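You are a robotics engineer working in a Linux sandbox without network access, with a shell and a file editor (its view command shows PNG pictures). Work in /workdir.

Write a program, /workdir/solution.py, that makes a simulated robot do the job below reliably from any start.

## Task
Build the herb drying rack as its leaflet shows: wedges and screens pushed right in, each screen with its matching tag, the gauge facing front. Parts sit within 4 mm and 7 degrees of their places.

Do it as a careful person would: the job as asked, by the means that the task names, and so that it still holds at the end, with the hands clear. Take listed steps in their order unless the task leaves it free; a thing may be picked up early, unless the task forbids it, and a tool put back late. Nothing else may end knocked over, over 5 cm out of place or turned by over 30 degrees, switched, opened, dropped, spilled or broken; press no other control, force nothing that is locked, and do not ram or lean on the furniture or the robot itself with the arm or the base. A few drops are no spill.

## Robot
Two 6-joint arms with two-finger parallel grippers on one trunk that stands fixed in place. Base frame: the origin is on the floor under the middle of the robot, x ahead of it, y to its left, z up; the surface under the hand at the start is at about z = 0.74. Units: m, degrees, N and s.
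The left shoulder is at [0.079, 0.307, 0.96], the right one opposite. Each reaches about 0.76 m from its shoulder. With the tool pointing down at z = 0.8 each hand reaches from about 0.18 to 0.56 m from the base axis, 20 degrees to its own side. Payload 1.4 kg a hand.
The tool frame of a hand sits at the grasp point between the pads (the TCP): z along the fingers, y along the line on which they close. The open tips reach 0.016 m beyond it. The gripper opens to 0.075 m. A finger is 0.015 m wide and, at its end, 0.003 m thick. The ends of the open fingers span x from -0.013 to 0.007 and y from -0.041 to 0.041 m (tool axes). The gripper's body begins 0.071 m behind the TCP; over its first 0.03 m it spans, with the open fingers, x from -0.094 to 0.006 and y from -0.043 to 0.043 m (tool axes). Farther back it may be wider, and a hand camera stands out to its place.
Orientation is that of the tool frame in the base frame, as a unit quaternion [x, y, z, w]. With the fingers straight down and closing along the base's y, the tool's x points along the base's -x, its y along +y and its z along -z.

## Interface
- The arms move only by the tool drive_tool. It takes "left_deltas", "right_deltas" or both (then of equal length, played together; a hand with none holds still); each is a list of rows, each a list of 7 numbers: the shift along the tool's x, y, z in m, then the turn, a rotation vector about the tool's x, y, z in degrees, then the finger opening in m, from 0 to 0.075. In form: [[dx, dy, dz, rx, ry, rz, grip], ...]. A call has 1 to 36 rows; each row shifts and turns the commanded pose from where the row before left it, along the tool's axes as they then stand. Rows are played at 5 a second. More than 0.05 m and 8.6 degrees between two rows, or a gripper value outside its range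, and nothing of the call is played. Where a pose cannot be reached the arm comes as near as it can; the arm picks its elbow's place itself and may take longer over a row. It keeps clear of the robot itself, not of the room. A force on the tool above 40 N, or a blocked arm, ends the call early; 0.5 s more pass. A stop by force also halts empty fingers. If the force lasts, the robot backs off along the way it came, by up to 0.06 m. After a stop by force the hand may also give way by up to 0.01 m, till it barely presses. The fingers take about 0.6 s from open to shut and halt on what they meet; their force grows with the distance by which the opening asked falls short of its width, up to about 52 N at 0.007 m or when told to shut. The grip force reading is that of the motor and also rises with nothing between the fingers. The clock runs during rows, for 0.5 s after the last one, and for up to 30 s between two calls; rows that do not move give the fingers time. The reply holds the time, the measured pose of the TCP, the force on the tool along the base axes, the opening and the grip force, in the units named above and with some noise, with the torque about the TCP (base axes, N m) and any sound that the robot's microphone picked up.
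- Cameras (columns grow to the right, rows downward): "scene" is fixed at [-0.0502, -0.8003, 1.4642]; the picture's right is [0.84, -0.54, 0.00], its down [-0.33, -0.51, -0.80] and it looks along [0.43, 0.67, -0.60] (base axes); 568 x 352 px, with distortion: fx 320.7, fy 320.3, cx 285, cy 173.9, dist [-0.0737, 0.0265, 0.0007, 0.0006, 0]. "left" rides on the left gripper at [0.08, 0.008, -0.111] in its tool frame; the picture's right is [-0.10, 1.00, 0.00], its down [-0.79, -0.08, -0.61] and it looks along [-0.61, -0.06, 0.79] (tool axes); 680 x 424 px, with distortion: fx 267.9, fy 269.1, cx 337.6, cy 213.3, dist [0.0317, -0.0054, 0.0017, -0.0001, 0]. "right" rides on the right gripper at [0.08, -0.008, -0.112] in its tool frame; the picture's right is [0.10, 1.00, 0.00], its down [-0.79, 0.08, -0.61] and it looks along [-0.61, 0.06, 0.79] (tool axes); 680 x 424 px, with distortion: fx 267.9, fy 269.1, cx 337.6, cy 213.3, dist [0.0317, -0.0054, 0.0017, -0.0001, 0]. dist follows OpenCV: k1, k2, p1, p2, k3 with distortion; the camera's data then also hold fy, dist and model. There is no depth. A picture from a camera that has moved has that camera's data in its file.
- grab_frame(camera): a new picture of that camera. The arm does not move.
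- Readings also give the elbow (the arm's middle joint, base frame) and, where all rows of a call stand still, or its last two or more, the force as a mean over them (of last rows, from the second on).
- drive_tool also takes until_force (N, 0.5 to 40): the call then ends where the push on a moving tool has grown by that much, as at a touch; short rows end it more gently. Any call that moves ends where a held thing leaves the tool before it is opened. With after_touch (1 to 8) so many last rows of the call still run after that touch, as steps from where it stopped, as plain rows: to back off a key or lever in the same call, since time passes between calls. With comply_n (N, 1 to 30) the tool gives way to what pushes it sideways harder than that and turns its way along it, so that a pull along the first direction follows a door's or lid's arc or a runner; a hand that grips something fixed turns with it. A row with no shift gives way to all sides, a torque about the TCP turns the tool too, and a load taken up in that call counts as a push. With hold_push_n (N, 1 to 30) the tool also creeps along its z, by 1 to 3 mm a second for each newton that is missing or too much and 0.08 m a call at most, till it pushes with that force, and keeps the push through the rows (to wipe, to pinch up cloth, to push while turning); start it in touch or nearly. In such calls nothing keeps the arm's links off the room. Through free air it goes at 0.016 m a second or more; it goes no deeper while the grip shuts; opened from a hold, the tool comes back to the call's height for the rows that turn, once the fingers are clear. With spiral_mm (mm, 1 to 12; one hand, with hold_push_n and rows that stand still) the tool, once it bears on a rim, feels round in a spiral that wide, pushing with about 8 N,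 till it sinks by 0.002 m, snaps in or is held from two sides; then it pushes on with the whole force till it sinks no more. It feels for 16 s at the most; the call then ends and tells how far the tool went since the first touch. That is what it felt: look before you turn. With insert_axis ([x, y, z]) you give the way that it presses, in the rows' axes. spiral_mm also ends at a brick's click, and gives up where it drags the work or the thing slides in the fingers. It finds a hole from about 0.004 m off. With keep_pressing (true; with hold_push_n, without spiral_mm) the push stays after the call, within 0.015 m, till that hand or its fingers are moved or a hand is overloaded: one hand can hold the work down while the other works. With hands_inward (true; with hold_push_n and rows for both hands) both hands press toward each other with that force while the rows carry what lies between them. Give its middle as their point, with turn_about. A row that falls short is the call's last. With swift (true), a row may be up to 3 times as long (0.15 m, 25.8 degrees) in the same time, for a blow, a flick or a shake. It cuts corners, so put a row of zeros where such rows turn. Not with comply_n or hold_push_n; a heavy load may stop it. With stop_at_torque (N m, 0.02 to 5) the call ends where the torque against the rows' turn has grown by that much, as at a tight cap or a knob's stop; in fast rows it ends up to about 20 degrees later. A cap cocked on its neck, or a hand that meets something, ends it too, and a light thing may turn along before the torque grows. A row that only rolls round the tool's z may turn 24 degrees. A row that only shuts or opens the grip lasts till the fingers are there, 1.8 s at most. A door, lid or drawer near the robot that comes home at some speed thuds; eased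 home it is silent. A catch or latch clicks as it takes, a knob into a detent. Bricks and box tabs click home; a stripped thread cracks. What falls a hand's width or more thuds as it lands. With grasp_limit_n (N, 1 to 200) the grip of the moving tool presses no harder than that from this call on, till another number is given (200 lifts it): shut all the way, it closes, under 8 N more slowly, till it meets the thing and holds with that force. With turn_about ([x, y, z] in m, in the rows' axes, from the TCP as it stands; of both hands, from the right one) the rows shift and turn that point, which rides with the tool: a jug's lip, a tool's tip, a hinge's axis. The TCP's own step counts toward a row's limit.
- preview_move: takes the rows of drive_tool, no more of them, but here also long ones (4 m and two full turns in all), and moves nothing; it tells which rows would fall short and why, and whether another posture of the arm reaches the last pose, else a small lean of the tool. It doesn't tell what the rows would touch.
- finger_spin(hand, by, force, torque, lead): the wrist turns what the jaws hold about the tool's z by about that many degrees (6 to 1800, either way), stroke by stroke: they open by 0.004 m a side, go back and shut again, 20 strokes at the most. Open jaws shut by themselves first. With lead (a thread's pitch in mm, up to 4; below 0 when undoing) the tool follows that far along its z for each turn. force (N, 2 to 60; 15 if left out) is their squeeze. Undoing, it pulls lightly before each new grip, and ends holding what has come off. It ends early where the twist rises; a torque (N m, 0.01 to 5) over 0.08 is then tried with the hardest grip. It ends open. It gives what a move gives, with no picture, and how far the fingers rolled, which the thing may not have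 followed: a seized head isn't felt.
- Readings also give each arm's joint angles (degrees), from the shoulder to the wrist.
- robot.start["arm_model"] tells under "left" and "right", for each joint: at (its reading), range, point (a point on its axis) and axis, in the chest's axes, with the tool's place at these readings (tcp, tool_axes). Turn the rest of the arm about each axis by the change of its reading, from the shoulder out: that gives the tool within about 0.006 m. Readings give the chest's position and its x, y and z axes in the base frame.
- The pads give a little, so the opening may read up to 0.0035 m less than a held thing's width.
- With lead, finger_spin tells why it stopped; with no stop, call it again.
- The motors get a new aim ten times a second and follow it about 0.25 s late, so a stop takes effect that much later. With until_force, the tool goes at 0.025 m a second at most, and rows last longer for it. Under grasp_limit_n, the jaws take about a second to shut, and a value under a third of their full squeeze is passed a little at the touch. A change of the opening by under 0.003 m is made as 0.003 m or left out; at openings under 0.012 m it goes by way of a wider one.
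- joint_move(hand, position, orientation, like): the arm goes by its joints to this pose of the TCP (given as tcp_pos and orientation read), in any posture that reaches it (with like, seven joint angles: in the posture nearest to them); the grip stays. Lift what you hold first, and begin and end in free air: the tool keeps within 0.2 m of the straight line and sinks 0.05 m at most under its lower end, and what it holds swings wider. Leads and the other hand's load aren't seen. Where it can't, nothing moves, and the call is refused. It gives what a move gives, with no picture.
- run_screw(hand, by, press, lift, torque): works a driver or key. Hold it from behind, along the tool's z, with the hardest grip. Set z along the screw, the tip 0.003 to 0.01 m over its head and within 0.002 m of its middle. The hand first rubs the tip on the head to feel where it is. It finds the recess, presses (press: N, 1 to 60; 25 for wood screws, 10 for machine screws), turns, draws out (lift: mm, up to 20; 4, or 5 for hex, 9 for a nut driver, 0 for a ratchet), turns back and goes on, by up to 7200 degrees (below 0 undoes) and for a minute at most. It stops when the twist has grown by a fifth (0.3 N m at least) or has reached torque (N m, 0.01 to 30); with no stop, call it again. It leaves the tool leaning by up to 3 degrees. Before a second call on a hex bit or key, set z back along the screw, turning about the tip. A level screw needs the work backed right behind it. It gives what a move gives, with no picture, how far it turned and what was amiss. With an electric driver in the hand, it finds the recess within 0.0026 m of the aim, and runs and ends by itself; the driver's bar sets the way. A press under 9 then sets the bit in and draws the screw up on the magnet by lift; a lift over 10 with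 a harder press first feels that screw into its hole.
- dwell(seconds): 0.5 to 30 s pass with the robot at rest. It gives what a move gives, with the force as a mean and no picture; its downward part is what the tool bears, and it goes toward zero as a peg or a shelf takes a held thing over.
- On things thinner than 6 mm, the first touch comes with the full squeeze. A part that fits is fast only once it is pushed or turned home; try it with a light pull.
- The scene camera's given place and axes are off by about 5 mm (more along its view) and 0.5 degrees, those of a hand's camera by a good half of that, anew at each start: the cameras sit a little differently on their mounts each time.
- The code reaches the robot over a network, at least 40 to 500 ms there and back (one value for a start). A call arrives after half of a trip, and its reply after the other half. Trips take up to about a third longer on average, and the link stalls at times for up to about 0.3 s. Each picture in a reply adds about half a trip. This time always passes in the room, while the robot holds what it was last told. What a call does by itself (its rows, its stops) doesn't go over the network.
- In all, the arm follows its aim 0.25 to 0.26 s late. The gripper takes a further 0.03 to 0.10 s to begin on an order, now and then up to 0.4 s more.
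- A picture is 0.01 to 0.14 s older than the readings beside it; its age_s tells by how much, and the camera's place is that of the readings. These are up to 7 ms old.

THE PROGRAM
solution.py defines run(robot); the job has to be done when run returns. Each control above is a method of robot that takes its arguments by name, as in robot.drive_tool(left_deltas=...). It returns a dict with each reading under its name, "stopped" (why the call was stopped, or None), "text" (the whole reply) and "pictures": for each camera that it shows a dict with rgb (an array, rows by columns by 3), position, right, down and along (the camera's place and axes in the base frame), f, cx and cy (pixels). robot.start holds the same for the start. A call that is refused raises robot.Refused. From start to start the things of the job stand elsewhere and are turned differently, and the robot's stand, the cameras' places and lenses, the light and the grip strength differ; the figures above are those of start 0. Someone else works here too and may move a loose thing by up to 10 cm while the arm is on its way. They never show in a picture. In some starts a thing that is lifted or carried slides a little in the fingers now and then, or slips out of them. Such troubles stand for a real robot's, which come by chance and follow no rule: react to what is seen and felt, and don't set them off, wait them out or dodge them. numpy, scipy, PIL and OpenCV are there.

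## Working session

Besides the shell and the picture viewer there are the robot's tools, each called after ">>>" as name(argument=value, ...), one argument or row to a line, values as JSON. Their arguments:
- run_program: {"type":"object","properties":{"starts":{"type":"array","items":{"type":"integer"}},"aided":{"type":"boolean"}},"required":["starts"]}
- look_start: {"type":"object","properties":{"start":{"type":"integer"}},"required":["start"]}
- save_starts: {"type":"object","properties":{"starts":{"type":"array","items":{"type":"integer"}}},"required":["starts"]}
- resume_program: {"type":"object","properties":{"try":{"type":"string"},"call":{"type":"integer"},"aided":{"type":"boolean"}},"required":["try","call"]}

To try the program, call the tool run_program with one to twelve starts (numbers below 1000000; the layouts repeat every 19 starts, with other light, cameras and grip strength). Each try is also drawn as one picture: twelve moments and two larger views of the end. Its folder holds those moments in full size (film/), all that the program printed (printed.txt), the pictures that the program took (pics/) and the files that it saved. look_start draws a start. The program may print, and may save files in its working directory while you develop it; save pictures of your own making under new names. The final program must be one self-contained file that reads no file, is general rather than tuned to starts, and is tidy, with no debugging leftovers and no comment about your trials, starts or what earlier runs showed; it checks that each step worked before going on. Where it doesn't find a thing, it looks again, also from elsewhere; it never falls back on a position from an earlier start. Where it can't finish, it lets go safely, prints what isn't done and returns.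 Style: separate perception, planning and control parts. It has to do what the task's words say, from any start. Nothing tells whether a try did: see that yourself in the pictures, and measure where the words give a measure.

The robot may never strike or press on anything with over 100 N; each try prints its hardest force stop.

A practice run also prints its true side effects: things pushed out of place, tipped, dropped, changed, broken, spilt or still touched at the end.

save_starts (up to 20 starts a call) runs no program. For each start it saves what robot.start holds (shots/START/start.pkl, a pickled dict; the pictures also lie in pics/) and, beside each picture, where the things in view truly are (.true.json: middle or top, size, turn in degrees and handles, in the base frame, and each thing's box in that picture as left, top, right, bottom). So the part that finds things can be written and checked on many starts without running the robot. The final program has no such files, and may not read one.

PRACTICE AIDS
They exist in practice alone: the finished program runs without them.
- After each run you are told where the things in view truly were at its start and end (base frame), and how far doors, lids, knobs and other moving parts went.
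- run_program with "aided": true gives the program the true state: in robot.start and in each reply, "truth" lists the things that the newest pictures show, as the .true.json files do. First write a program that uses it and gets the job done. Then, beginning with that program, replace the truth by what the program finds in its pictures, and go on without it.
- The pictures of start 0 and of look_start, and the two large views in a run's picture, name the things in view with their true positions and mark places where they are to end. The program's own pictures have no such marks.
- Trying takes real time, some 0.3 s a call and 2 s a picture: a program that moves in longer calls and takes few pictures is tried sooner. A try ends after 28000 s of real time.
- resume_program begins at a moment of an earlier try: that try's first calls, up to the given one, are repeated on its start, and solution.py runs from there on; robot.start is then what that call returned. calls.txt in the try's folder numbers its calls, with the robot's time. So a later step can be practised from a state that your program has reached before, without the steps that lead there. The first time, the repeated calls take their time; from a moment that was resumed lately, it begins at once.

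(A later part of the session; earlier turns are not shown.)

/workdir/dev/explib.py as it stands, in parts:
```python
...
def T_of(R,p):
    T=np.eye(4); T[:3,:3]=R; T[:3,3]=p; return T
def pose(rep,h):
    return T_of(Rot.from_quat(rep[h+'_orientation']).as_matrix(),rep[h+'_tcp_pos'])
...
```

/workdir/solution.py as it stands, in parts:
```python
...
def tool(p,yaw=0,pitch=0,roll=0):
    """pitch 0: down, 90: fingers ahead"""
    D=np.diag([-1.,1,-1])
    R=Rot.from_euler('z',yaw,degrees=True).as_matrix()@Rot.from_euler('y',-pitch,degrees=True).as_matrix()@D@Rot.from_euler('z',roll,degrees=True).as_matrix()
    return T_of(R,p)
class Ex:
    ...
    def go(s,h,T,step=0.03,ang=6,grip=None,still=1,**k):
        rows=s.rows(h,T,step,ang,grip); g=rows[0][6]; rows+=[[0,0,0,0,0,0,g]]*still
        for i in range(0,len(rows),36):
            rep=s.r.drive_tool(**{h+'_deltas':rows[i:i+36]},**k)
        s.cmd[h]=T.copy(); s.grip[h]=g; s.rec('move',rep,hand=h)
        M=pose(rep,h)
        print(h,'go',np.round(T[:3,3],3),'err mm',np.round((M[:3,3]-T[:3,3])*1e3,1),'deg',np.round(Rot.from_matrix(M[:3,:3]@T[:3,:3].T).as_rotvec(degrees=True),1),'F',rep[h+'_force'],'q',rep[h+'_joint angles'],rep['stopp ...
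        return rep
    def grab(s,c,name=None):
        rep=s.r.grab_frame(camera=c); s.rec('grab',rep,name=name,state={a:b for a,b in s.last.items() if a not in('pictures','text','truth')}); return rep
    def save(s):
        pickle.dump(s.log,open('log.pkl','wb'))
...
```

View /workdir/v/g1.png

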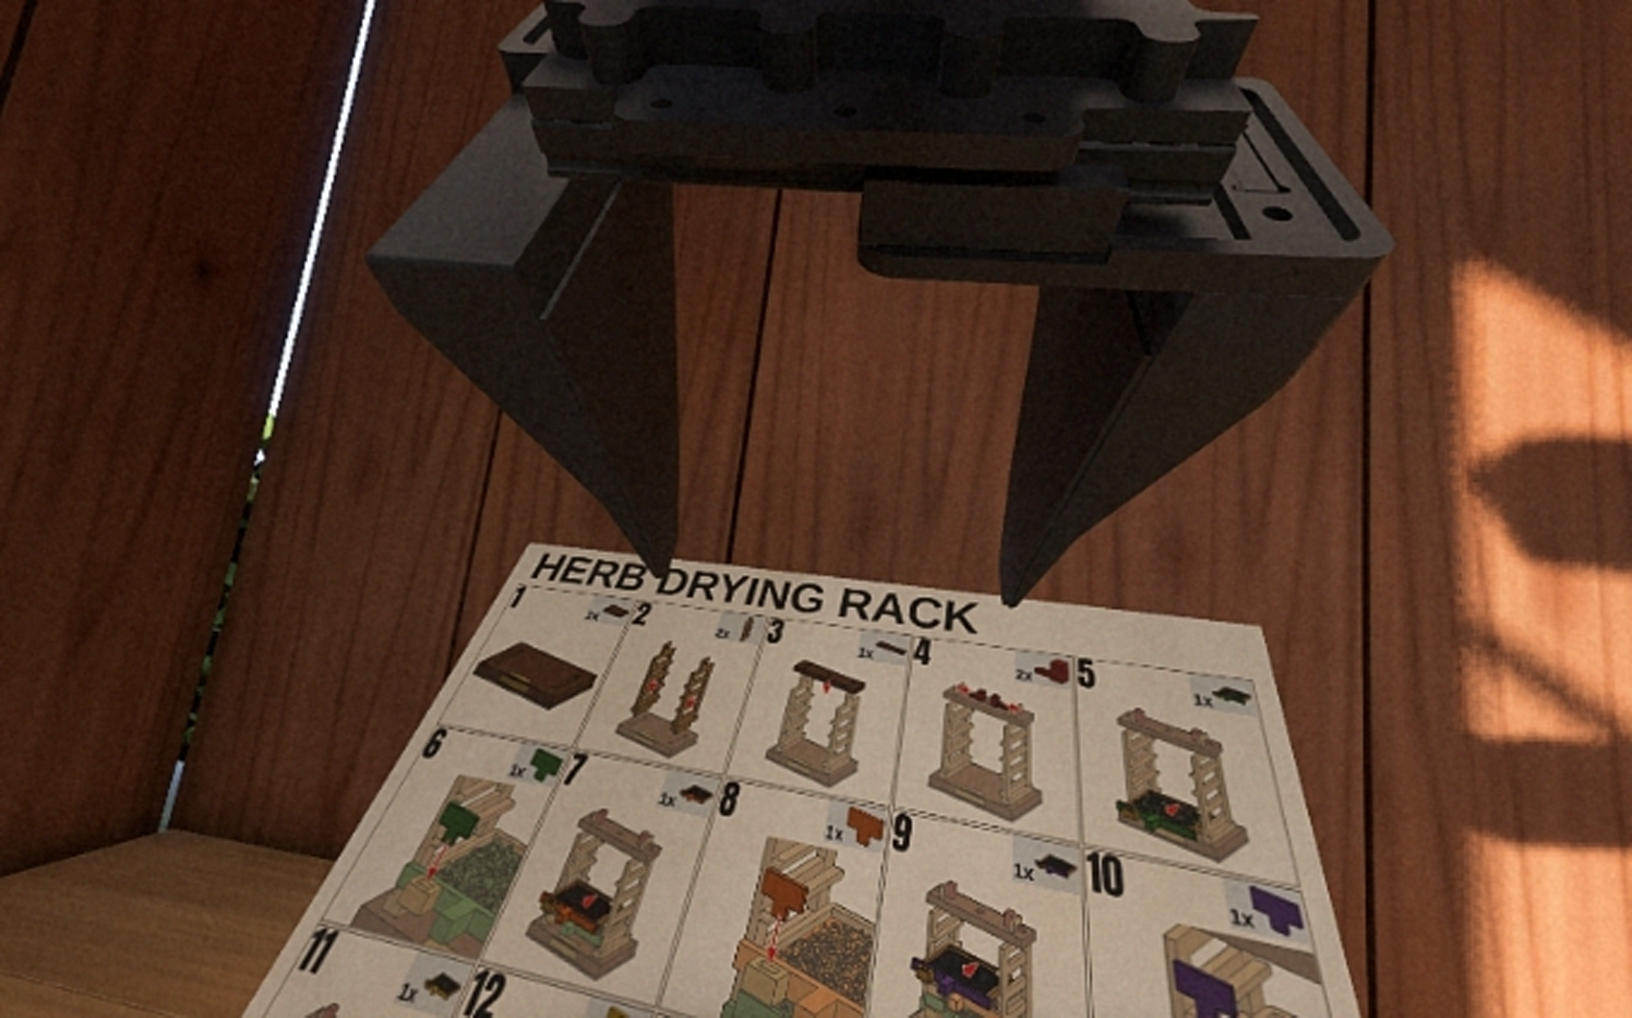

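View /workdir/runs/002_start0/film.png

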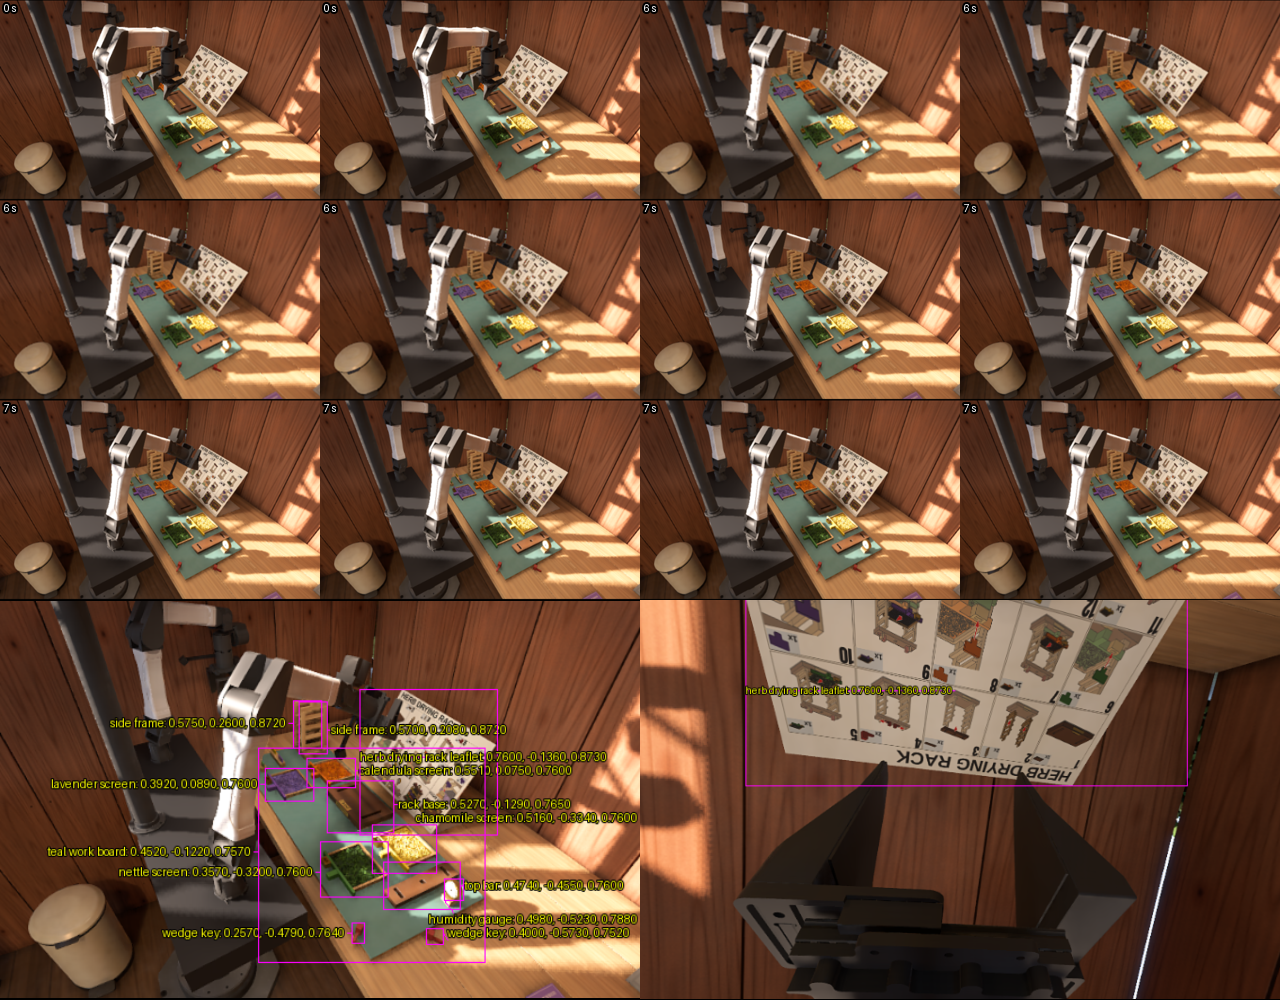

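```bash
cd /workdir; cat > dev/kin.py <<'E'
class Kin:
    def __init__(s,m,chest=(0,0,0.96)):
        idx=[0,1,3,4,5,6]
        s.at=np.array(m['at'])[idx]; s.lim=np.array(m['range'])[idx]
        s.pt=np.array(m['point'])[idx]+chest; ax=np.array(m['axis'])[idx]; s.ax=ax/np.linalg.norm(ax,axis=1)[:,None]
        R=np.array(m['tool_axes']).T; u,_,vt=np.linalg.svd(R); s.T0=T_of(u@vt,np.array(m['tcp'])+chest)
    def chain(s,q):
        T=np.eye(4); P=[];A=[]
        for i in range(6):
            P.append(T[:3,:3]@s.pt[i]+T[:3,3]); A.append(T[:3,:3]@s.ax[i])
            R=cv2.Rodrigues(s.ax[i]*np.radians(q[i]-s.at[i]))[0]
            T=T@T_of(R,s.pt[i]-R@s.pt[i])
        return T@s.T0,np.array(P),np.array(A)
    def fk(s,q): return s.chain(q)[0]
    def ik(s,G,q0=None):
        q=np.array(s.at if q0 is None else q0,float)
        for it in range(60):
            T,P,A=s.chain(q)
            e=np.r_[G[:3,3]-T[:3,3],0.2*cv2.Rodrigues(G[:3,:3]@T[:3,:3].T)[0].ravel()]
            if np.linalg.norm(e)<2e-5: break
            J=np.vstack([np.cross(A,T[:3,3]-P).T,0.2*A.T])
            dq=np.linalg.solve(J.T@J+1e-5*np.eye(6),J.T@e); dq*=min(1,0.3/np.abs(dq).max())
            q=np.clip(q+np.degrees(dq),s.lim[:,0],s.lim[:,1])
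        return q,np.linalg.norm(e)
E
cat dev/explib.py dev/kin.py > dev/lib0.py; python3 - <<'E'
import sys; sys.path.insert(0,'dev')
from lib0 import *
np.set_printoptions(precision=4,suppress=True)
d=pickle.load(open('shots/0/start.pkl','rb'))
K={h:Kin(d['arm_model'][h]) for h in('left','right')}
L=pickle.load(open('runs/002_start0/log.pkl','rb'))
for r in L:
    if r['kind']=='move':
        q=np.array(r['right_joint angles'])[[0,1,3,4,5,6]]
        print(K['right'].fk(q)[:3,3],r['right_tcp_pos'])
for h in K:
    T,P,A=K[h].chain([0,0,90,0,90,0]); print(T,P,A,sep='\n')
for s in range(1,5):
    d=pickle.load(open(f'shots/{s}/start.pkl','rb'))
    for h in K: print(Kin(d['arm_model'][h]).fk([0,0,90,0,90,0])[:3,3],end=' ')
    print()
for s in range(19):
    d=pickle.load(open(f'shots/{s}/start.pkl','rb'))
    for c in ['left','right']:
        p=d['pictures'][c]; T=pose(d,c); C=T_of(np.array([p['right'],p['down'],p['along']]).T,p['position']); X=np.linalg.inv(T)@C
        print(s,c,p['rgb'].shape,p['f'],p['fy'],p['cx'],p['cy'],p['dist'][:2],X[:3,3],X[:3,2],X[:3,0]) if c=='right' else 0
    p=d['pictures']['scene']; print('     scene',p['rgb'].shape,p['f'],p['position'],p['model'])
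E
```

```text
[ 0.3506 -0.2002  1.0003] [0.3504, -0.2002, 1.0]
[ 0.4997 -0.1496  1.0007] [0.4997, -0.1494, 1.0009]
[ 0.5776 -0.1483  1.0001] [0.5778, -0.1486, 1.0]
[[-0.0001  0.      1.      0.5653]
 [-0.      1.     -0.      0.3   ]
 [-1.     -0.     -0.0001  1.2399]
 [ 0.      0.      0.      1.    ]]
[[0.06   0.3    0.9191]
 [0.08   0.3    0.96  ]
 [0.08   0.2999 1.224 ]
 [0.325  0.3    1.284 ]
 [0.399  0.3    1.3234]
 [0.4343 0.3    1.284 ]]
[[ 0.      0.     -1.    ]
 [ 0.0001  1.      0.    ]
 [ 0.0001  1.      0.    ]
 [ 0.0001  1.     -0.    ]
 [ 0.0001 -0.      1.    ]
 [-1.      0.      0.0001]]
[[-0.0001 -0.      1.      0.5653]
 [ 0.0001  1.      0.     -0.3   ]
 [-1.      0.0001 -0.0001  1.2399]
 [ 0.      0.      0.      1.    ]]
[[ 0.06   -0.3     0.9191]
 [ 0.08   -0.3     0.96  ]
 [ 0.08   -0.2999  1.224 ]
 [ 0.325  -0.3     1.284 ]
 [ 0.399  -0.3     1.3235]
 [ 0.4343 -0.3     1.284 ]]
[[ 0.      0.      1.    ]
 [-0.      1.      0.    ]
 [-0.      1.      0.    ]
 [-0.      1.      0.    ]
 [-0.0001 -0.     -1.    ]
 [ 1.      0.     -0.0001]]
[0.5654 0.3    1.2401] [ 0.5653 -0.3     1.24  ] 
[0.5654 0.3    1.24  ] [ 0.5653 -0.3     1.24  ] 
[0.5653 0.2999 1.24  ] [ 0.5653 -0.3     1.2399] 
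[0.5653 0.3    1.2399] [ 0.5653 -0.3001  1.24  ] 
0 right (424, 680, 3) 267.9 269.1 337.6 213.3 [ 0.0317 -0.0054] [ 0.08   -0.008  -0.1118] [-0.6093  0.0582  0.7909] [0.0963 0.9953 0.001 ]
     scene (352, 568, 3) 320.7 [-0.0502 -0.8003  1.4642] radial
1 right (424, 680, 3) 267.9 269.1 337.6 213.3 [ 0.0317 -0.0054] [ 0.0796 -0.0079 -0.1121] [-0.6103  0.0599  0.79  ] [ 0.0962  0.9954 -0.0012]
     scene (352, 568, 3) 390.7 [ 0.0101 -0.9446  1.4663] radial
2 right (424, 680, 3) 267.9 269.1 337.6 213.3 [ 0.0317 -0.0054] [ 0.0799 -0.008  -0.1122] [-0.609   0.0595  0.791 ] [0.0979 0.9952 0.0006]
     scene (352, 568, 3) 442.0 [ 0.0494 -1.4437  1.8433] radial
3 right (424, 680, 3) 267.9 269.1 337.6 213.3 [ 0.0317 -0.0054] [ 0.0799 -0.0078 -0.1121] [-0.61    0.0587  0.7902] [0.0969 0.9953 0.0009]
     scene (352, 568, 3) 442.0 [ 0.126  -0.9482  1.1029] radial
4 right (424, 680, 3) 267.9 269.1 337.6 213.3 [ 0.0317 -0.0054] [ 0.0801 -0.0082 -0.1123] [-0.6086  0.059   0.7912] [0.0972 0.9953 0.0005]
     scene (352, 568, 3) 403.9 [ 0.2629 -1.0289  1.7712] radial
5 right (424, 680, 3) 267.9 269.1 337.6 213.3 [ 0.0317 -0.0054] [ 0.0799 -0.0081 -0.1123] [-0.609   0.0601  0.791 ] [0.0989 0.9951 0.0004]
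     scene (352, 568, 3) 282.3 [ 0.4633 -0.8735  1.5221] radial
6 right (424, 680, 3) 267.9 269.1 337.6 213.3 [ 0.0317 -0.0054] [ 0.0799 -0.0083 -0.1122] [-0.6084  0.0605  0.7914] [ 0.0965  0.9953 -0.0019]
     scene (352, 568, 3) 442.0 [ 0.0209 -0.9302  1.0852] radial
7 right (424, 680, 3) 267.9 269.1 337.6 213.3 [ 0.0317 -0.0054] [ 0.0799 -0.0079 -0.1123] [-0.6097  0.0593  0.7904] [0.0976 0.9953 0.0007]
     scene (352, 568, 3) 394.4 [ 0.1093 -1.0495  1.1539] radial
8 right (424, 680, 3) 267.9 269.1 337.6 213.3 [ 0.0317 -0.0054] [ 0.0799 -0.0081 -0.1123] [-0.6095  0.0594  0.7905] [0.0975 0.9953 0.0005]
     scene (352, 568, 3) 442.0 [-0.2684 -1.0684  2.1612] radial
9 right (424, 680, 3) 267.9 269.1 337.6 213.3 [ 0.0317 -0.0054] [ 0.0802 -0.008  -0.1122] [-0.6103  0.0574  0.7901] [0.097  0.9953 0.0028]
     scene (352, 568, 3) 442.0 [-0.4009 -0.7737  2.2498] radial
10 right (424, 680, 3) 267.9 269.1 337.6 213.3 [ 0.0317 -0.0054] [ 0.0798 -0.0079 -0.1121] [-0.6074  0.0588  0.7923] [ 0.096   0.9954 -0.0002]
     scene (352, 568, 3) 267.1 [0.1847 0.3674 1.8369] radial
11 right (424, 680, 3) 267.9 269.1 337.6 213.3 [ 0.0317 -0.0054] [ 0.0805 -0.008  -0.1121] [-0.6108  0.0591  0.7896] [ 0.0954  0.9955 -0.0006]
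     scene (352, 568, 3) 442.0 [-0.0364 -1.7117  1.2836] radial
12 right (424, 680, 3) 267.9 269.1 337.6 213.3 [ 0.0317 -0.0054] [ 0.08   -0.0081 -0.1121] [-0.6088  0.0592  0.7911] [0.0971 0.9953 0.0002]
     scene (352, 568, 3) 442.0 [-0.9602 -1.1418  1.5283] radial
13 right (424, 680, 3) 267.9 269.1 337.6 213.3 [ 0.0317 -0.0054] [ 0.0802 -0.0079 -0.112 ] [-0.6082  0.0593  0.7915] [0.098  0.9952 0.0006]
     scene (352, 568, 3) 442.0 [-0.1977 -1.1352  1.6341] radial
14 right (424, 680, 3) 267.9 269.1 337.6 213.3 [ 0.0317 -0.0054] [ 0.08   -0.0081 -0.1122] [-0.6092  0.06    0.7908] [ 0.0977  0.9952 -0.0003]
     scene (352, 568, 3) 329.0 [ 0.1089 -0.2669  1.8617] radial
15 right (424, 680, 3) 267.9 269.1 337.6 213.3 [ 0.0317 -0.0054] [ 0.0799 -0.008  -0.1121] [-0.6075  0.0604  0.792 ] [ 0.0963  0.9953 -0.0021]
     scene (352, 568, 3) 442.0 [-0.5538 -0.8712  1.6061] radial
16 right (424, 680, 3) 267.9 269.1 337.6 213.3 [ 0.0317 -0.0054] [ 0.0802 -0.0079 -0.1121] [-0.6098  0.059   0.7904] [0.097  0.9952 0.0007]
     scene (352, 568, 3) 442.0 [ 0.2547 -1.1868  1.5528] radial
17 right (424, 680, 3) 267.9 269.1 337.6 213.3 [ 0.0317 -0.0054] [ 0.08   -0.0079 -0.112 ] [-0.6102  0.0602  0.7899] [ 0.0979  0.9952 -0.0003]
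     scene (352, 568, 3) 442.0 [-0.0043 -0.0662  2.1965] radial
18 right (424, 680, 3) 267.9 269.1 337.6 213.3 [ 0.0317 -0.0054] [ 0.0801 -0.008  -0.1121] [-0.6096  0.0593  0.7906] [0.0977 0.9952 0.0007]
     scene (352, 568, 3) 401.0 [ 0.1408 -0.862   1.1404] radial
```

```bash
cd /workdir; cat > dev/survey1.py <<'E'
def look(p,yaw,pitch,gap=0.05,xoff=0.035):
    T=tool([0,0,0],yaw,pitch)
    T[:3,3]=np.array(p)-T[:3,:3]@np.array([xoff,0,gap])
    return T
def run(robot):
    e=Ex(robot)
    K={h:Kin(robot.start['arm_model'][h]) for h in('left','right')}
    def view(h,T,name):
        q,err=K[h].ik(T)
        if err>1e-3: print('unreachable',name,q); return
        e.go(h,T,still=2); e.grab(h,name)
    h='right'
    e.go(h,tool([0.45,-0.15,1.0],0,30))
    a=np.radians(-8); fw=np.array([np.cos(a),np.sin(a),0]); lf=np.array([-np.sin(a),np.cos(a),0])
    c=np.array([0.76,-0.136,0.873]); up=np.array([0,0,0.265])+fw*0.193
    for v,us in((0.25,(0.12,0,-0.12)),(-0.03,(-0.12,0,0.12)),(-0.28,(0.12,0,-0.12))):
        for u in us:
            view(h,look(c+lf*u+up*v,-8,45,0.06),'leaf')
    e.go(h,tool([0.5,-0.2,0.95],0,20))
    for yaw,pitch in((-5,0),(-5,35),(40,30),(-50,30),(85,10)):
        view(h,look([0.527,-0.129,0.778],yaw,pitch,0.06),'base')
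    e.go(h,tool([0.4,-0.3,0.9],0,0))
    for yaw,pitch in((-5,-10),(-5,20),(40,15),(-50,15),(-95,15)):
        view(h,look([0.34,-0.32,0.768],yaw,pitch,0.04,0.04),'nettle')
    e.go(h,tool([0.42,-0.4,0.92],0,0))
    for yaw,pitch in((-5,0),(-5,35),(-50,35),(-95,20)):
        view(h,look([0.474,-0.48,0.79],yaw,pitch,0.06,0.03),'bar')
    e.go(h,tool([0.4,-0.5,0.9],-20,0))
    for yaw,pitch in((27,0),(-20,30),(-63,35),(-110,20)):
        view(h,look([0.40,-0.573,0.755],yaw,pitch,0.045,0.025),'wedge')
    e.go(h,tool([0.3,-0.35,1.0]))
    h='left'
    for yaw,pitch in((-5,-10),(-5,25),(40,20),(-50,20)):
        view(h,look([0.40,0.25,0.78],yaw,pitch,0.04,0.03),'tags')
    e.go(h,tool([0.40,0.25,0.95],0,30))
    for p,yaw,pitch in(([0.53,0.235,0.80],-5,45),([0.53,0.235,0.88],-5,60),([0.53,0.235,0.97],-5,45),([0.56,0.235,0.99],-5,10),([0.53,0.21,0.97],40,45),([0.53,0.21,0.85],45,55),([0.57,0.20,0.85],80,55),([0.57,0.20,0.96],80,50)):
        view(h,look(p,yaw,pitch,0.07,0.03),'frames')
    e.save()
E
cat dev/lib0.py dev/survey1.py > solution.py
```

```text
(no output)
```

>>> run_program(
  starts=[0],
  aided=true,
)

```text
start 0: the program ran to its end; ended at 110 s after 61 calls; force stops 1, the hardest at 40 N; side effects: none; picture: runs/003_start0/film.png
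truly, at the start (base frame, m): side frame middle [0.575, 0.26, 0.872], turned -95.0 degrees; side frame middle [0.57, 0.208, 0.872], turned 85.0 degrees; top bar middle [0.474, -0.455, 0.76], turned -5.0 degrees; wedge key middle [0.4, -0.573, 0.752], turned 117.0 degrees; wedge key middle [0.257, -0.479, 0.764], turned 27.0 degrees; humidity gauge middle [0.498, -0.523, 0.788], turned -95.0 degrees; nettle screen middle [0.357, -0.32, 0.76], turned -95.0 degrees; nettle tag middle [0.366, 0.22, 0.771], turned -95.0 degrees; calendula screen middle [0.551, 0.075, 0.76], turned -95.0 degrees; calendula tag middle [0.371, 0.282, 0.771], turned -95.0 degrees; lavender screen middle [0.392, 0.089, 0.76], turned -95.0 degrees; lavender tag middle [0.435, 0.214, 0.771], turned -95.0 degrees; chamomile screen middle [0.516, -0.334, 0.76], turned -95.0 degrees; chamomile tag middle [0.441, 0.276, 0.771], turned -95.0 degrees; teal work board middle [0.452, -0.122, 0.757], turned -95.0 degrees; rack base middle [0.527, -0.129, 0.765], turned -95.0 degrees
truly, at the end (base frame, m): side frame middle [0.575, 0.26, 0.872], turned -95.0 degrees; side frame middle [0.571, 0.208, 0.872], turned 85.0 degrees; top bar middle [0.474, -0.455, 0.76], turned -5.0 degrees; wedge key middle [0.4, -0.573, 0.752], turned 117.0 degrees; wedge key middle [0.257, -0.479, 0.764], turned 27.0 degrees; humidity gauge middle [0.498, -0.523, 0.788], turned -95.0 degrees; nettle screen middle [0.357, -0.32, 0.76], turned -95.0 degrees; calendula screen middle [0.551, 0.075, 0.76], turned -95.0 degrees; lavender screen middle [0.392, 0.089, 0.76], turned -95.0 degrees; lavender tag middle [0.435, 0.214, 0.771], turned -95.0 degrees; chamomile screen middle [0.516, -0.334, 0.76], turned -95.0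 degrees; teal work board middle [0.452, -0.122, 0.757], turned -95.0 degrees; rack base middle [0.527, -0.129, 0.765], turned -95.0 degrees; herb drying rack leaflet middle [0.76, -0.136, 0.873], turned -98.0 degrees
 70.0, 57.6, 89.7, -57.9] None
right go [ 0.399 -0.573  0.806] err mm [-0.5  0.7 -3.9] deg [0.2 0.1 0.4] F [0.0, -1.4, 0.4] q [-40.9, 31.1, 0.0, 109.8, 11.0, 79.5, -18.6] None
right go [ 0.398 -0.568  0.806] err mm [-1.2 -0.1 -2.9] deg [ 0.4 -0.3  0.5] F [-0.2, -0.4, 0.1] q [-35.1, 28.5, 0.0, 115.8, 3.9, 104.9, 23.3] None
right go [ 0.397 -0.581  0.806] err mm [-0.   1.   0.2] deg [-0.3 -0.2  0.5] F [-0.9, 1.4, -0.8] q [-37.7, 41.4, 0.0, 87.5, 44.3, 109.0, 70.6] None
right go [ 0.3  -0.35  1.  ] err mm [-1.1 -1.1 -3.5] deg [ 0.1 -0.1 -0.1] F [-1.4, 0.4, -1.0] q [-10.3, 3.3, 0.0, 97.4, 79.2, 89.9, -10.2] None
left go [0.436 0.247 0.814] err mm [-14.3  19.5  23.8] deg [ 0.2 -2.1  0.4] F [0.9, 0.0, 0.9] q [5.4, 43.5, 0.0, 79.1, 65.3, 90.3, 0.8] stopped in row 11 (left hand): the force on the tool passed its limit at 40 N (the readings are from after the stop); the commanded pose is now the measured one
left go [0.41  0.249 0.829] err mm [-16.4  19.   21.4] deg [ 0.1 -1.5  0.6] F [-1.4, -0.4, -1.1] q [5.7, 7.7, 0.0, 128.9, 16.9, 90.8, 1.1] None
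left go [0.411 0.259 0.828] err mm [-16.5  18.8  23.1] deg [ 0.2 -2.   0.2] F [-1.9, -0.4, -0.4] q [5.9, 12.8, 0.0, 120.6, 30.3, 104.6, 44.1] None
left go [0.409 0.239 0.828] err mm [-16.1  19.4  22.6] deg [ 0.3 -2.1  1. ] F [0.1, 0.1, 0.7] q [5.6, 12.7, 0.0, 120.8, 29.7, 76.9, -41.8] None
left go [0.4  0.25 0.95] err mm [-20.2  18.7  20.2] deg [ 0.3 -1.6  0.3] F [0.5, 0.6, -1.5] q [6.8, -8.3, 0.0, 117.3, 39.5, 93.9, 5.9] None
left go [0.502 0.237 0.871] err mm [-17.1  19.3  26.6] deg [ 0.1 -1.8  0.5] F [-3.6, 1.0, 0.3] q [6.3, 9.5, 0.0, 124.3, -0.6, 91.5, 1.0] None
left go [0.485 0.239 0.941] err mm [-18.2  20.1  24.2] deg [ 0.1 -1.7  0.7] F [1.0, 0.5, 0.1] q [6.5, -7.0, 0.0, 135.1, -9.8, 92.1, 0.8] None
left go [0.502 0.237 1.041] err mm [-24.   20.2  24.9] deg [ 0.2 -1.9  0.4] F [-2.1, -0.1, -1.9] q [6.2, 1.1, 0.0, 94.0, 38.0, 91.4, 0.8] None
unreachable frames [ 7.19849872 47.54446147 27.47506458 79.62026488 90.45233978  2.19592988]
left go [0.508 0.192 1.041] err mm [-23.2  19.1  25.6] deg [ 0.2 -1.9  0.5] F [-3.2, 2.5, -3.0] q [22.4, 19.3, 0.0, 68.4, 65.6, 129.8, 53.4] None
left go [0.502 0.182 0.915] err mm [-18.9  20.3  26.1] deg [-0.  -1.9  0.5] F [-0.4, 0.8, 0.6] q [27.5, 20.1, 0.0, 100.0, 35.1, 142.3, 61.4] None
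unreachable frames [ 27.1930421   76.53444236   2.          88.         141.73422968
 117.08953772]
unreachable frames [ 25.45562315  59.87678923  11.46252259  88.         138.54953127
 110.4037626 ]
```

```bash
cd /workdir; cat > dev/show.py <<'E'
import pickle,cv2,sys,numpy as np
def grabs(run):
    L=pickle.load(open(f'/workdir/runs/{run}/log.pkl','rb'))
    out=[]
    for d in L:
        if d['kind']=='grab':
            for c,p in d['pics'].items():
                p=dict(p); p['cam']=c; p['name']=d['name']; p['state']=d.get('state'); p['truth']=d.get('truth'); out.append(p)
    return out
def sheet(G,idx,out,cols=2,crop=(0,0,680,424),sc=1.0,flip=True):
    ims=[]
    for i in idx:
        im=G[i]['rgb'][crop[1]:crop[3],crop[0]:crop[2],::-1]
        if flip: im=im[::-1,::-1]
        im=cv2.resize(im,None,fx=sc,fy=sc,interpolation=cv2.INTER_CUBIC)
        cv2.putText(im,str(i),(5,20),0,0.7,(0,255,255),2); ims.append(im)
    while len(ims)%cols: ims.append(ims[0]*0)
    cv2.imwrite(out,np.vstack([np.hstack(ims[i:i+cols]) for i in range(0,len(ims),cols)]))
E
python3 -c "
import sys; sys.path.insert(0,'dev')
from show import *
G=grabs('003_start0'); print([(i,g['name']) for i,g in enumerate(G)])
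sheet(G,range(0,4),'v/a.png',2,(130,0,550,240),2.2)
sheet(G,range(4,9),'v/b.png',2,(130,0,550,240),2.2)
"; head -12 runs/003_start0/printed.txt
```

```text
[(0, 'leaf'), (1, 'leaf'), (2, 'base'), (3, 'base'), (4, 'base'), (5, 'base'), (6, 'nettle'), (7, 'nettle'), (8, 'nettle'), (9, 'nettle'), (10, 'nettle'), (11, 'bar'), (12, 'bar'), (13, 'bar'), (14, 'wedge'), (15, 'wedge'), (16, 'wedge'), (17, 'wedge'), (18, 'tags'), (19, 'tags'), (20, 'tags'), (21, 'tags'), (22, 'frames'), (23, 'frames'), (24, 'frames'), (25, 'frames'), (26, 'frames')]
right go [ 0.45 -0.15  1.  ] err mm [-0.8  0.   0.3] deg [0.3 0.3 0.2] F [-5.4, -2.2, -2.4] q [23.4, 15.3, 0.0, 84.6, 52.4, 101.0, 20.5] None
unreachable leaf [ 23.4992193   61.67722544  27.40506458  49.97878682 110.01438873
  23.22300373]
unreachable leaf [ 14.8705522   60.52261075  27.40506458  48.00644587 105.41539622
  16.25837423]
unreachable leaf [ 4.81257758 59.43574029 27.40506458 47.34732835 98.8956843   8.91951145]
unreachable leaf [ 6.00343005 64.24894967 27.74299051 43.39440749 99.8310348   9.93519113]
unreachable leaf [ 16.85523287  65.65455928  27.44870538  43.46117915 107.18918602
  17.86245311]
unreachable leaf [ 26.05178623  67.07910639  27.40506458  44.12186141 112.73548378
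  25.03623756]
unreachable leaf [ 28.53433055  84.75956052   2.          53.42471654 114.74934751
```

View /workdir/v/a.png

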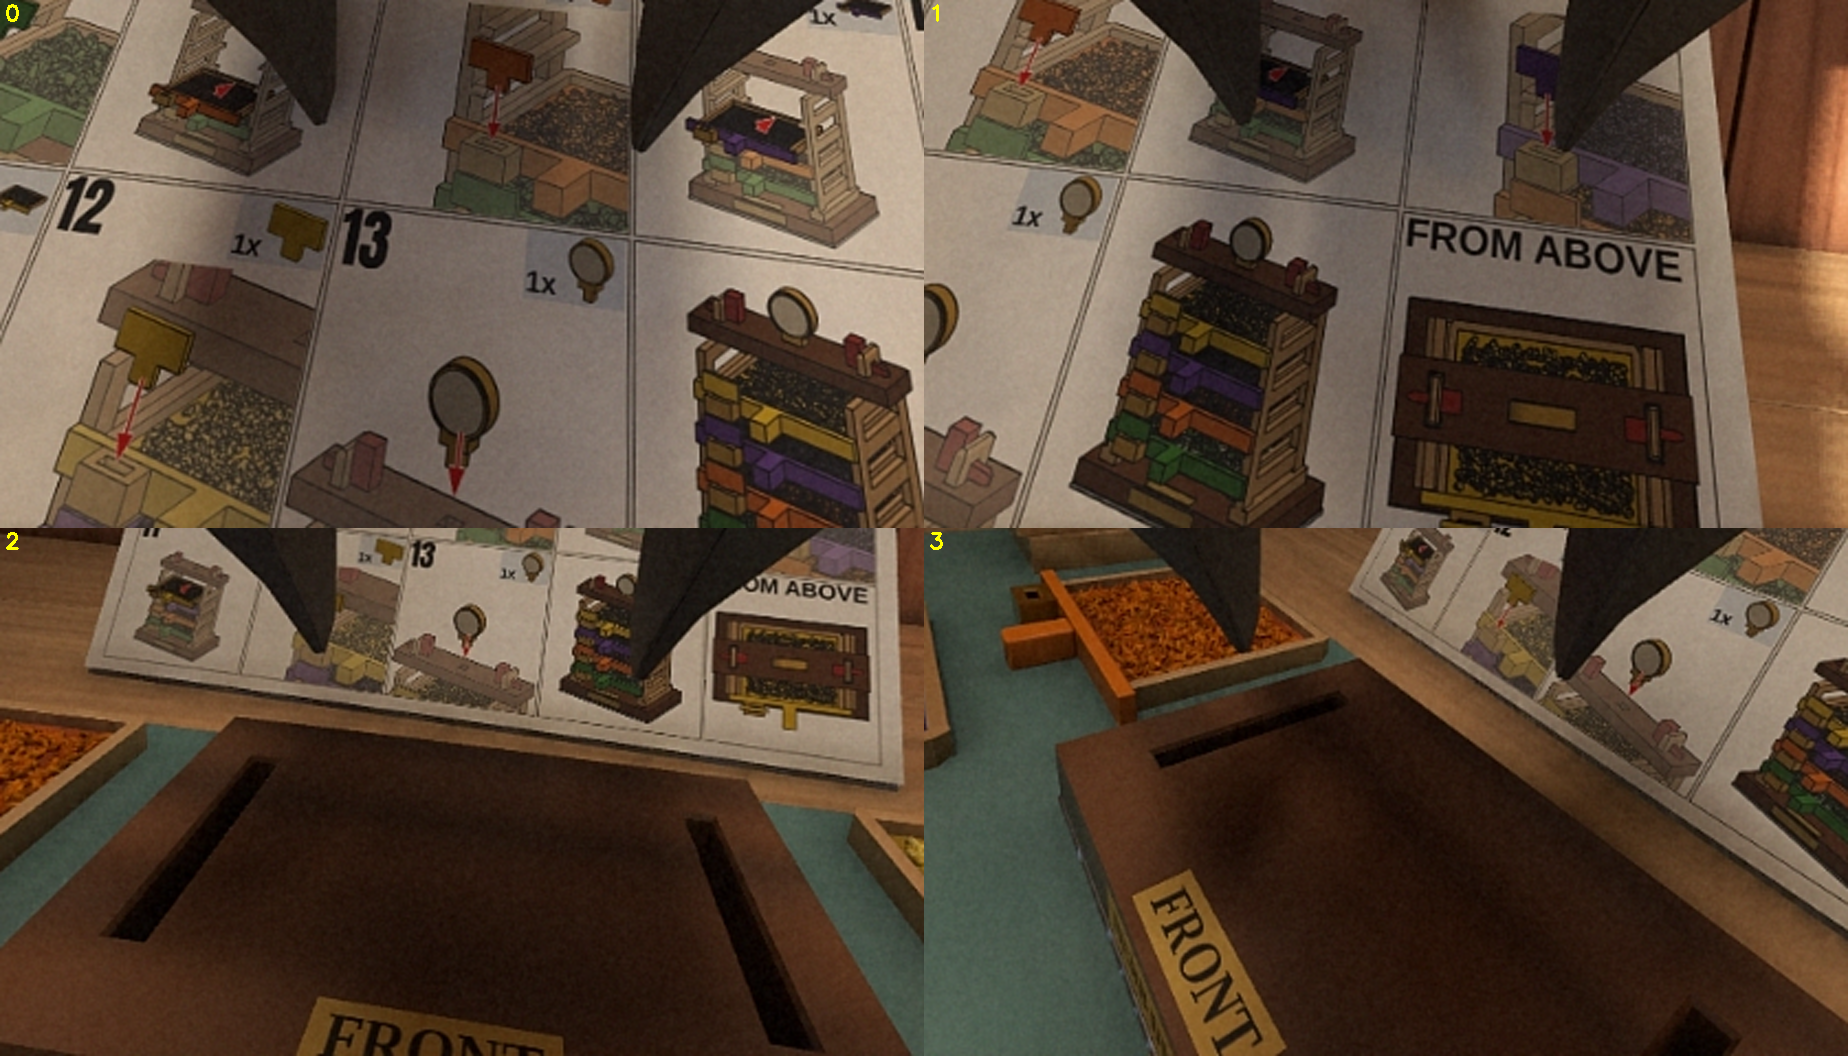

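View /workdir/v/b.png

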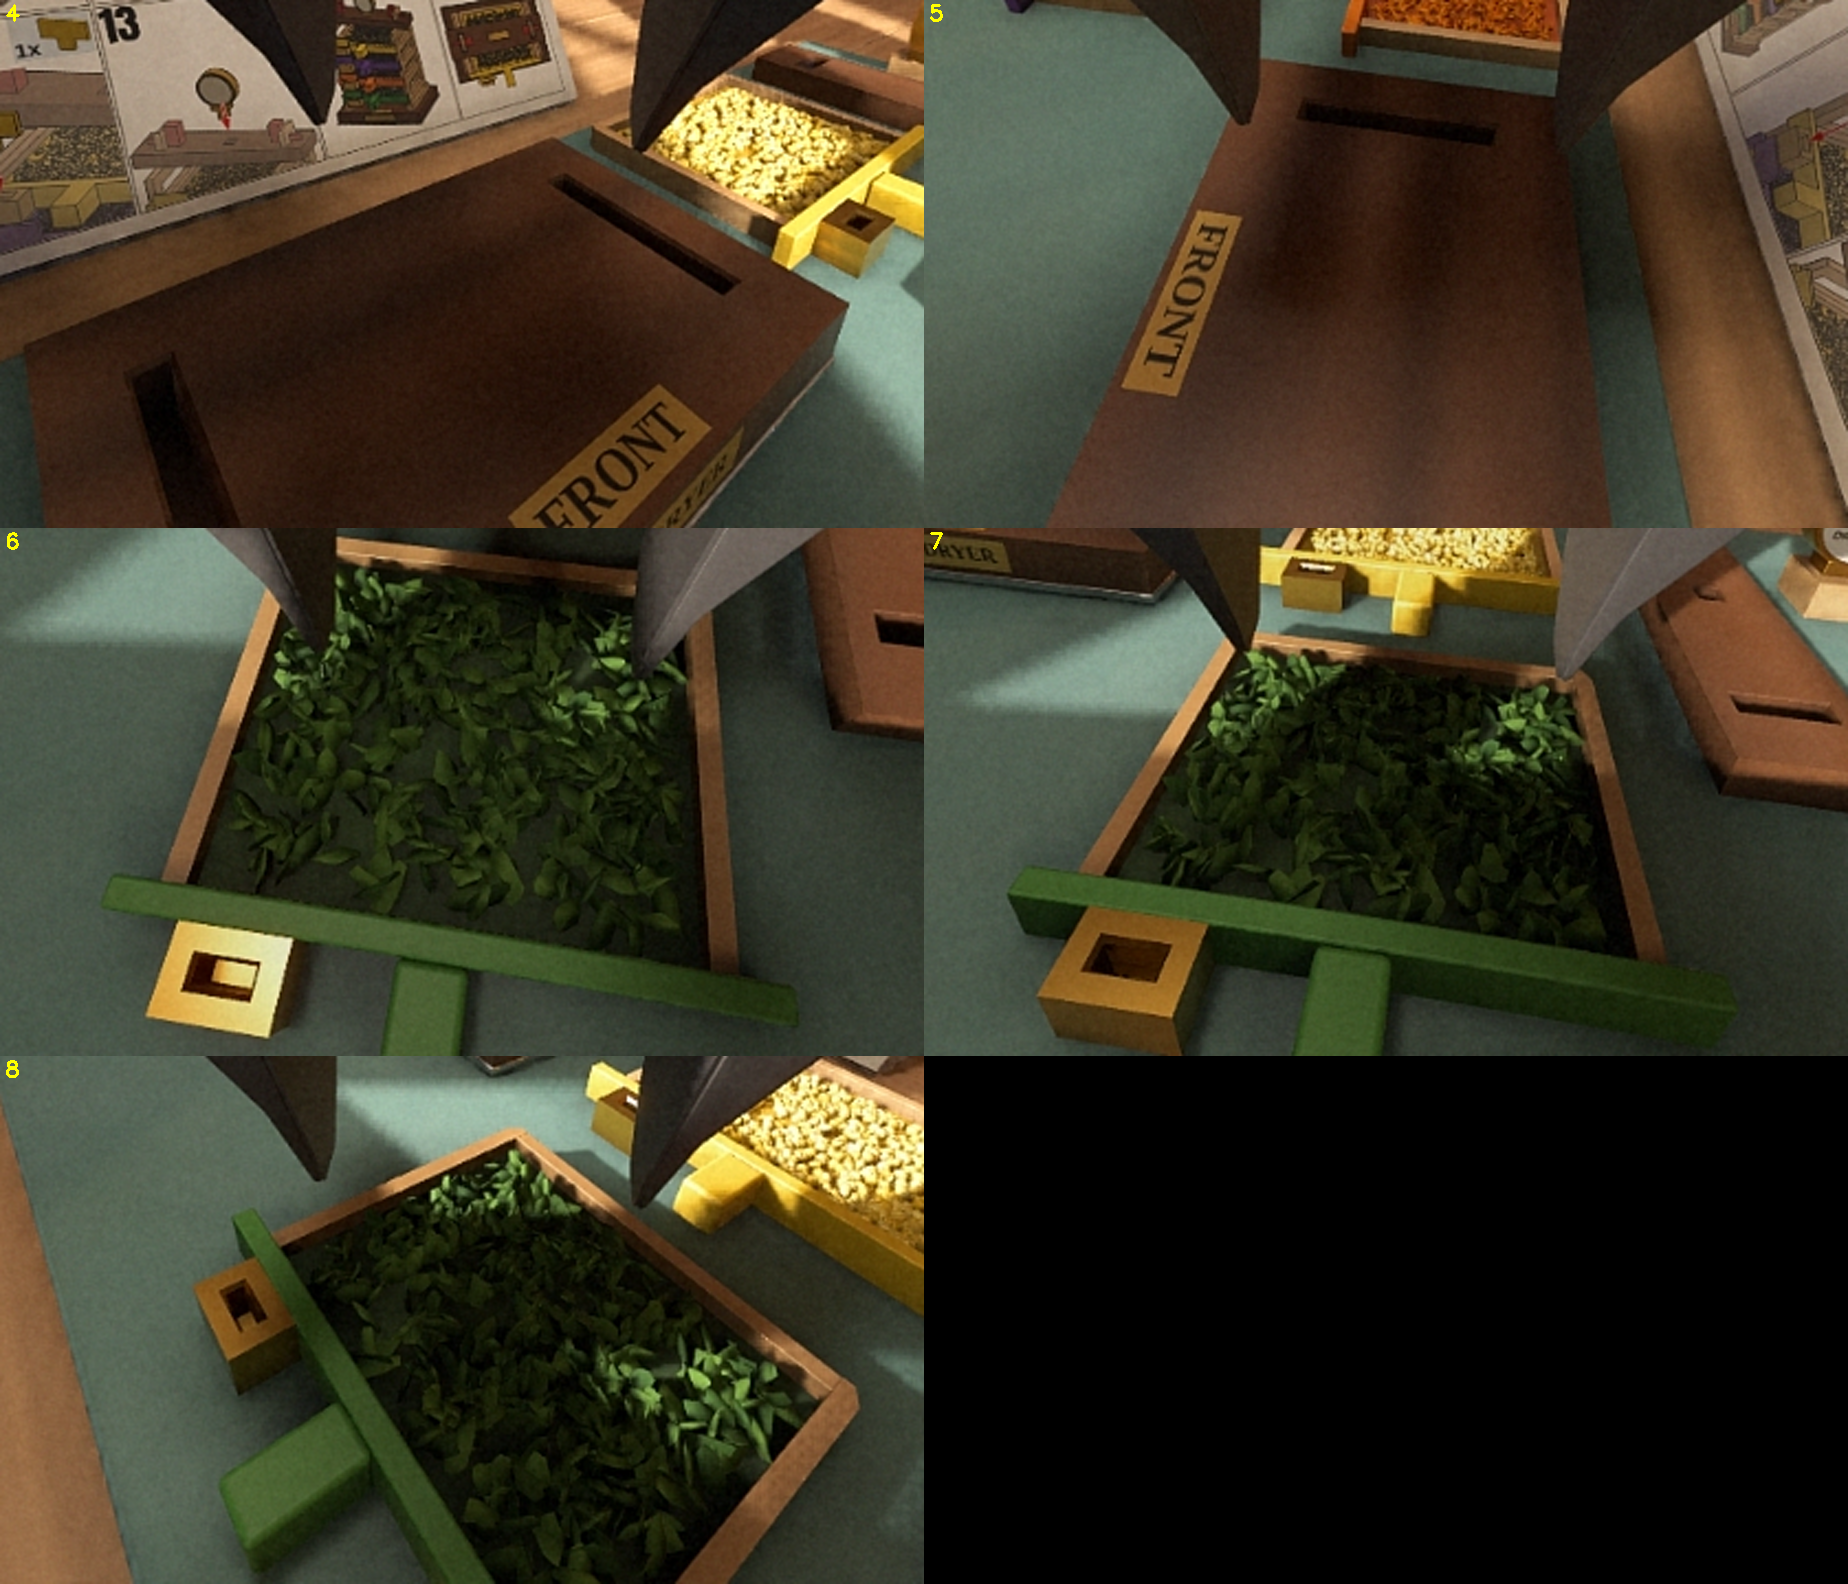

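```bash
cd /workdir; python3 -c "
import sys; sys.path.insert(0,'dev')
from show import *
G=grabs('003_start0')
sheet(G,[11,12,13,15,16,17],'v/a.png',2,(150,0,530,220),2.2)
sheet(G,[18,19,22,23,24,26],'v/b.png',2,(130,0,550,300),2)
"
```

```text
(no output)
```

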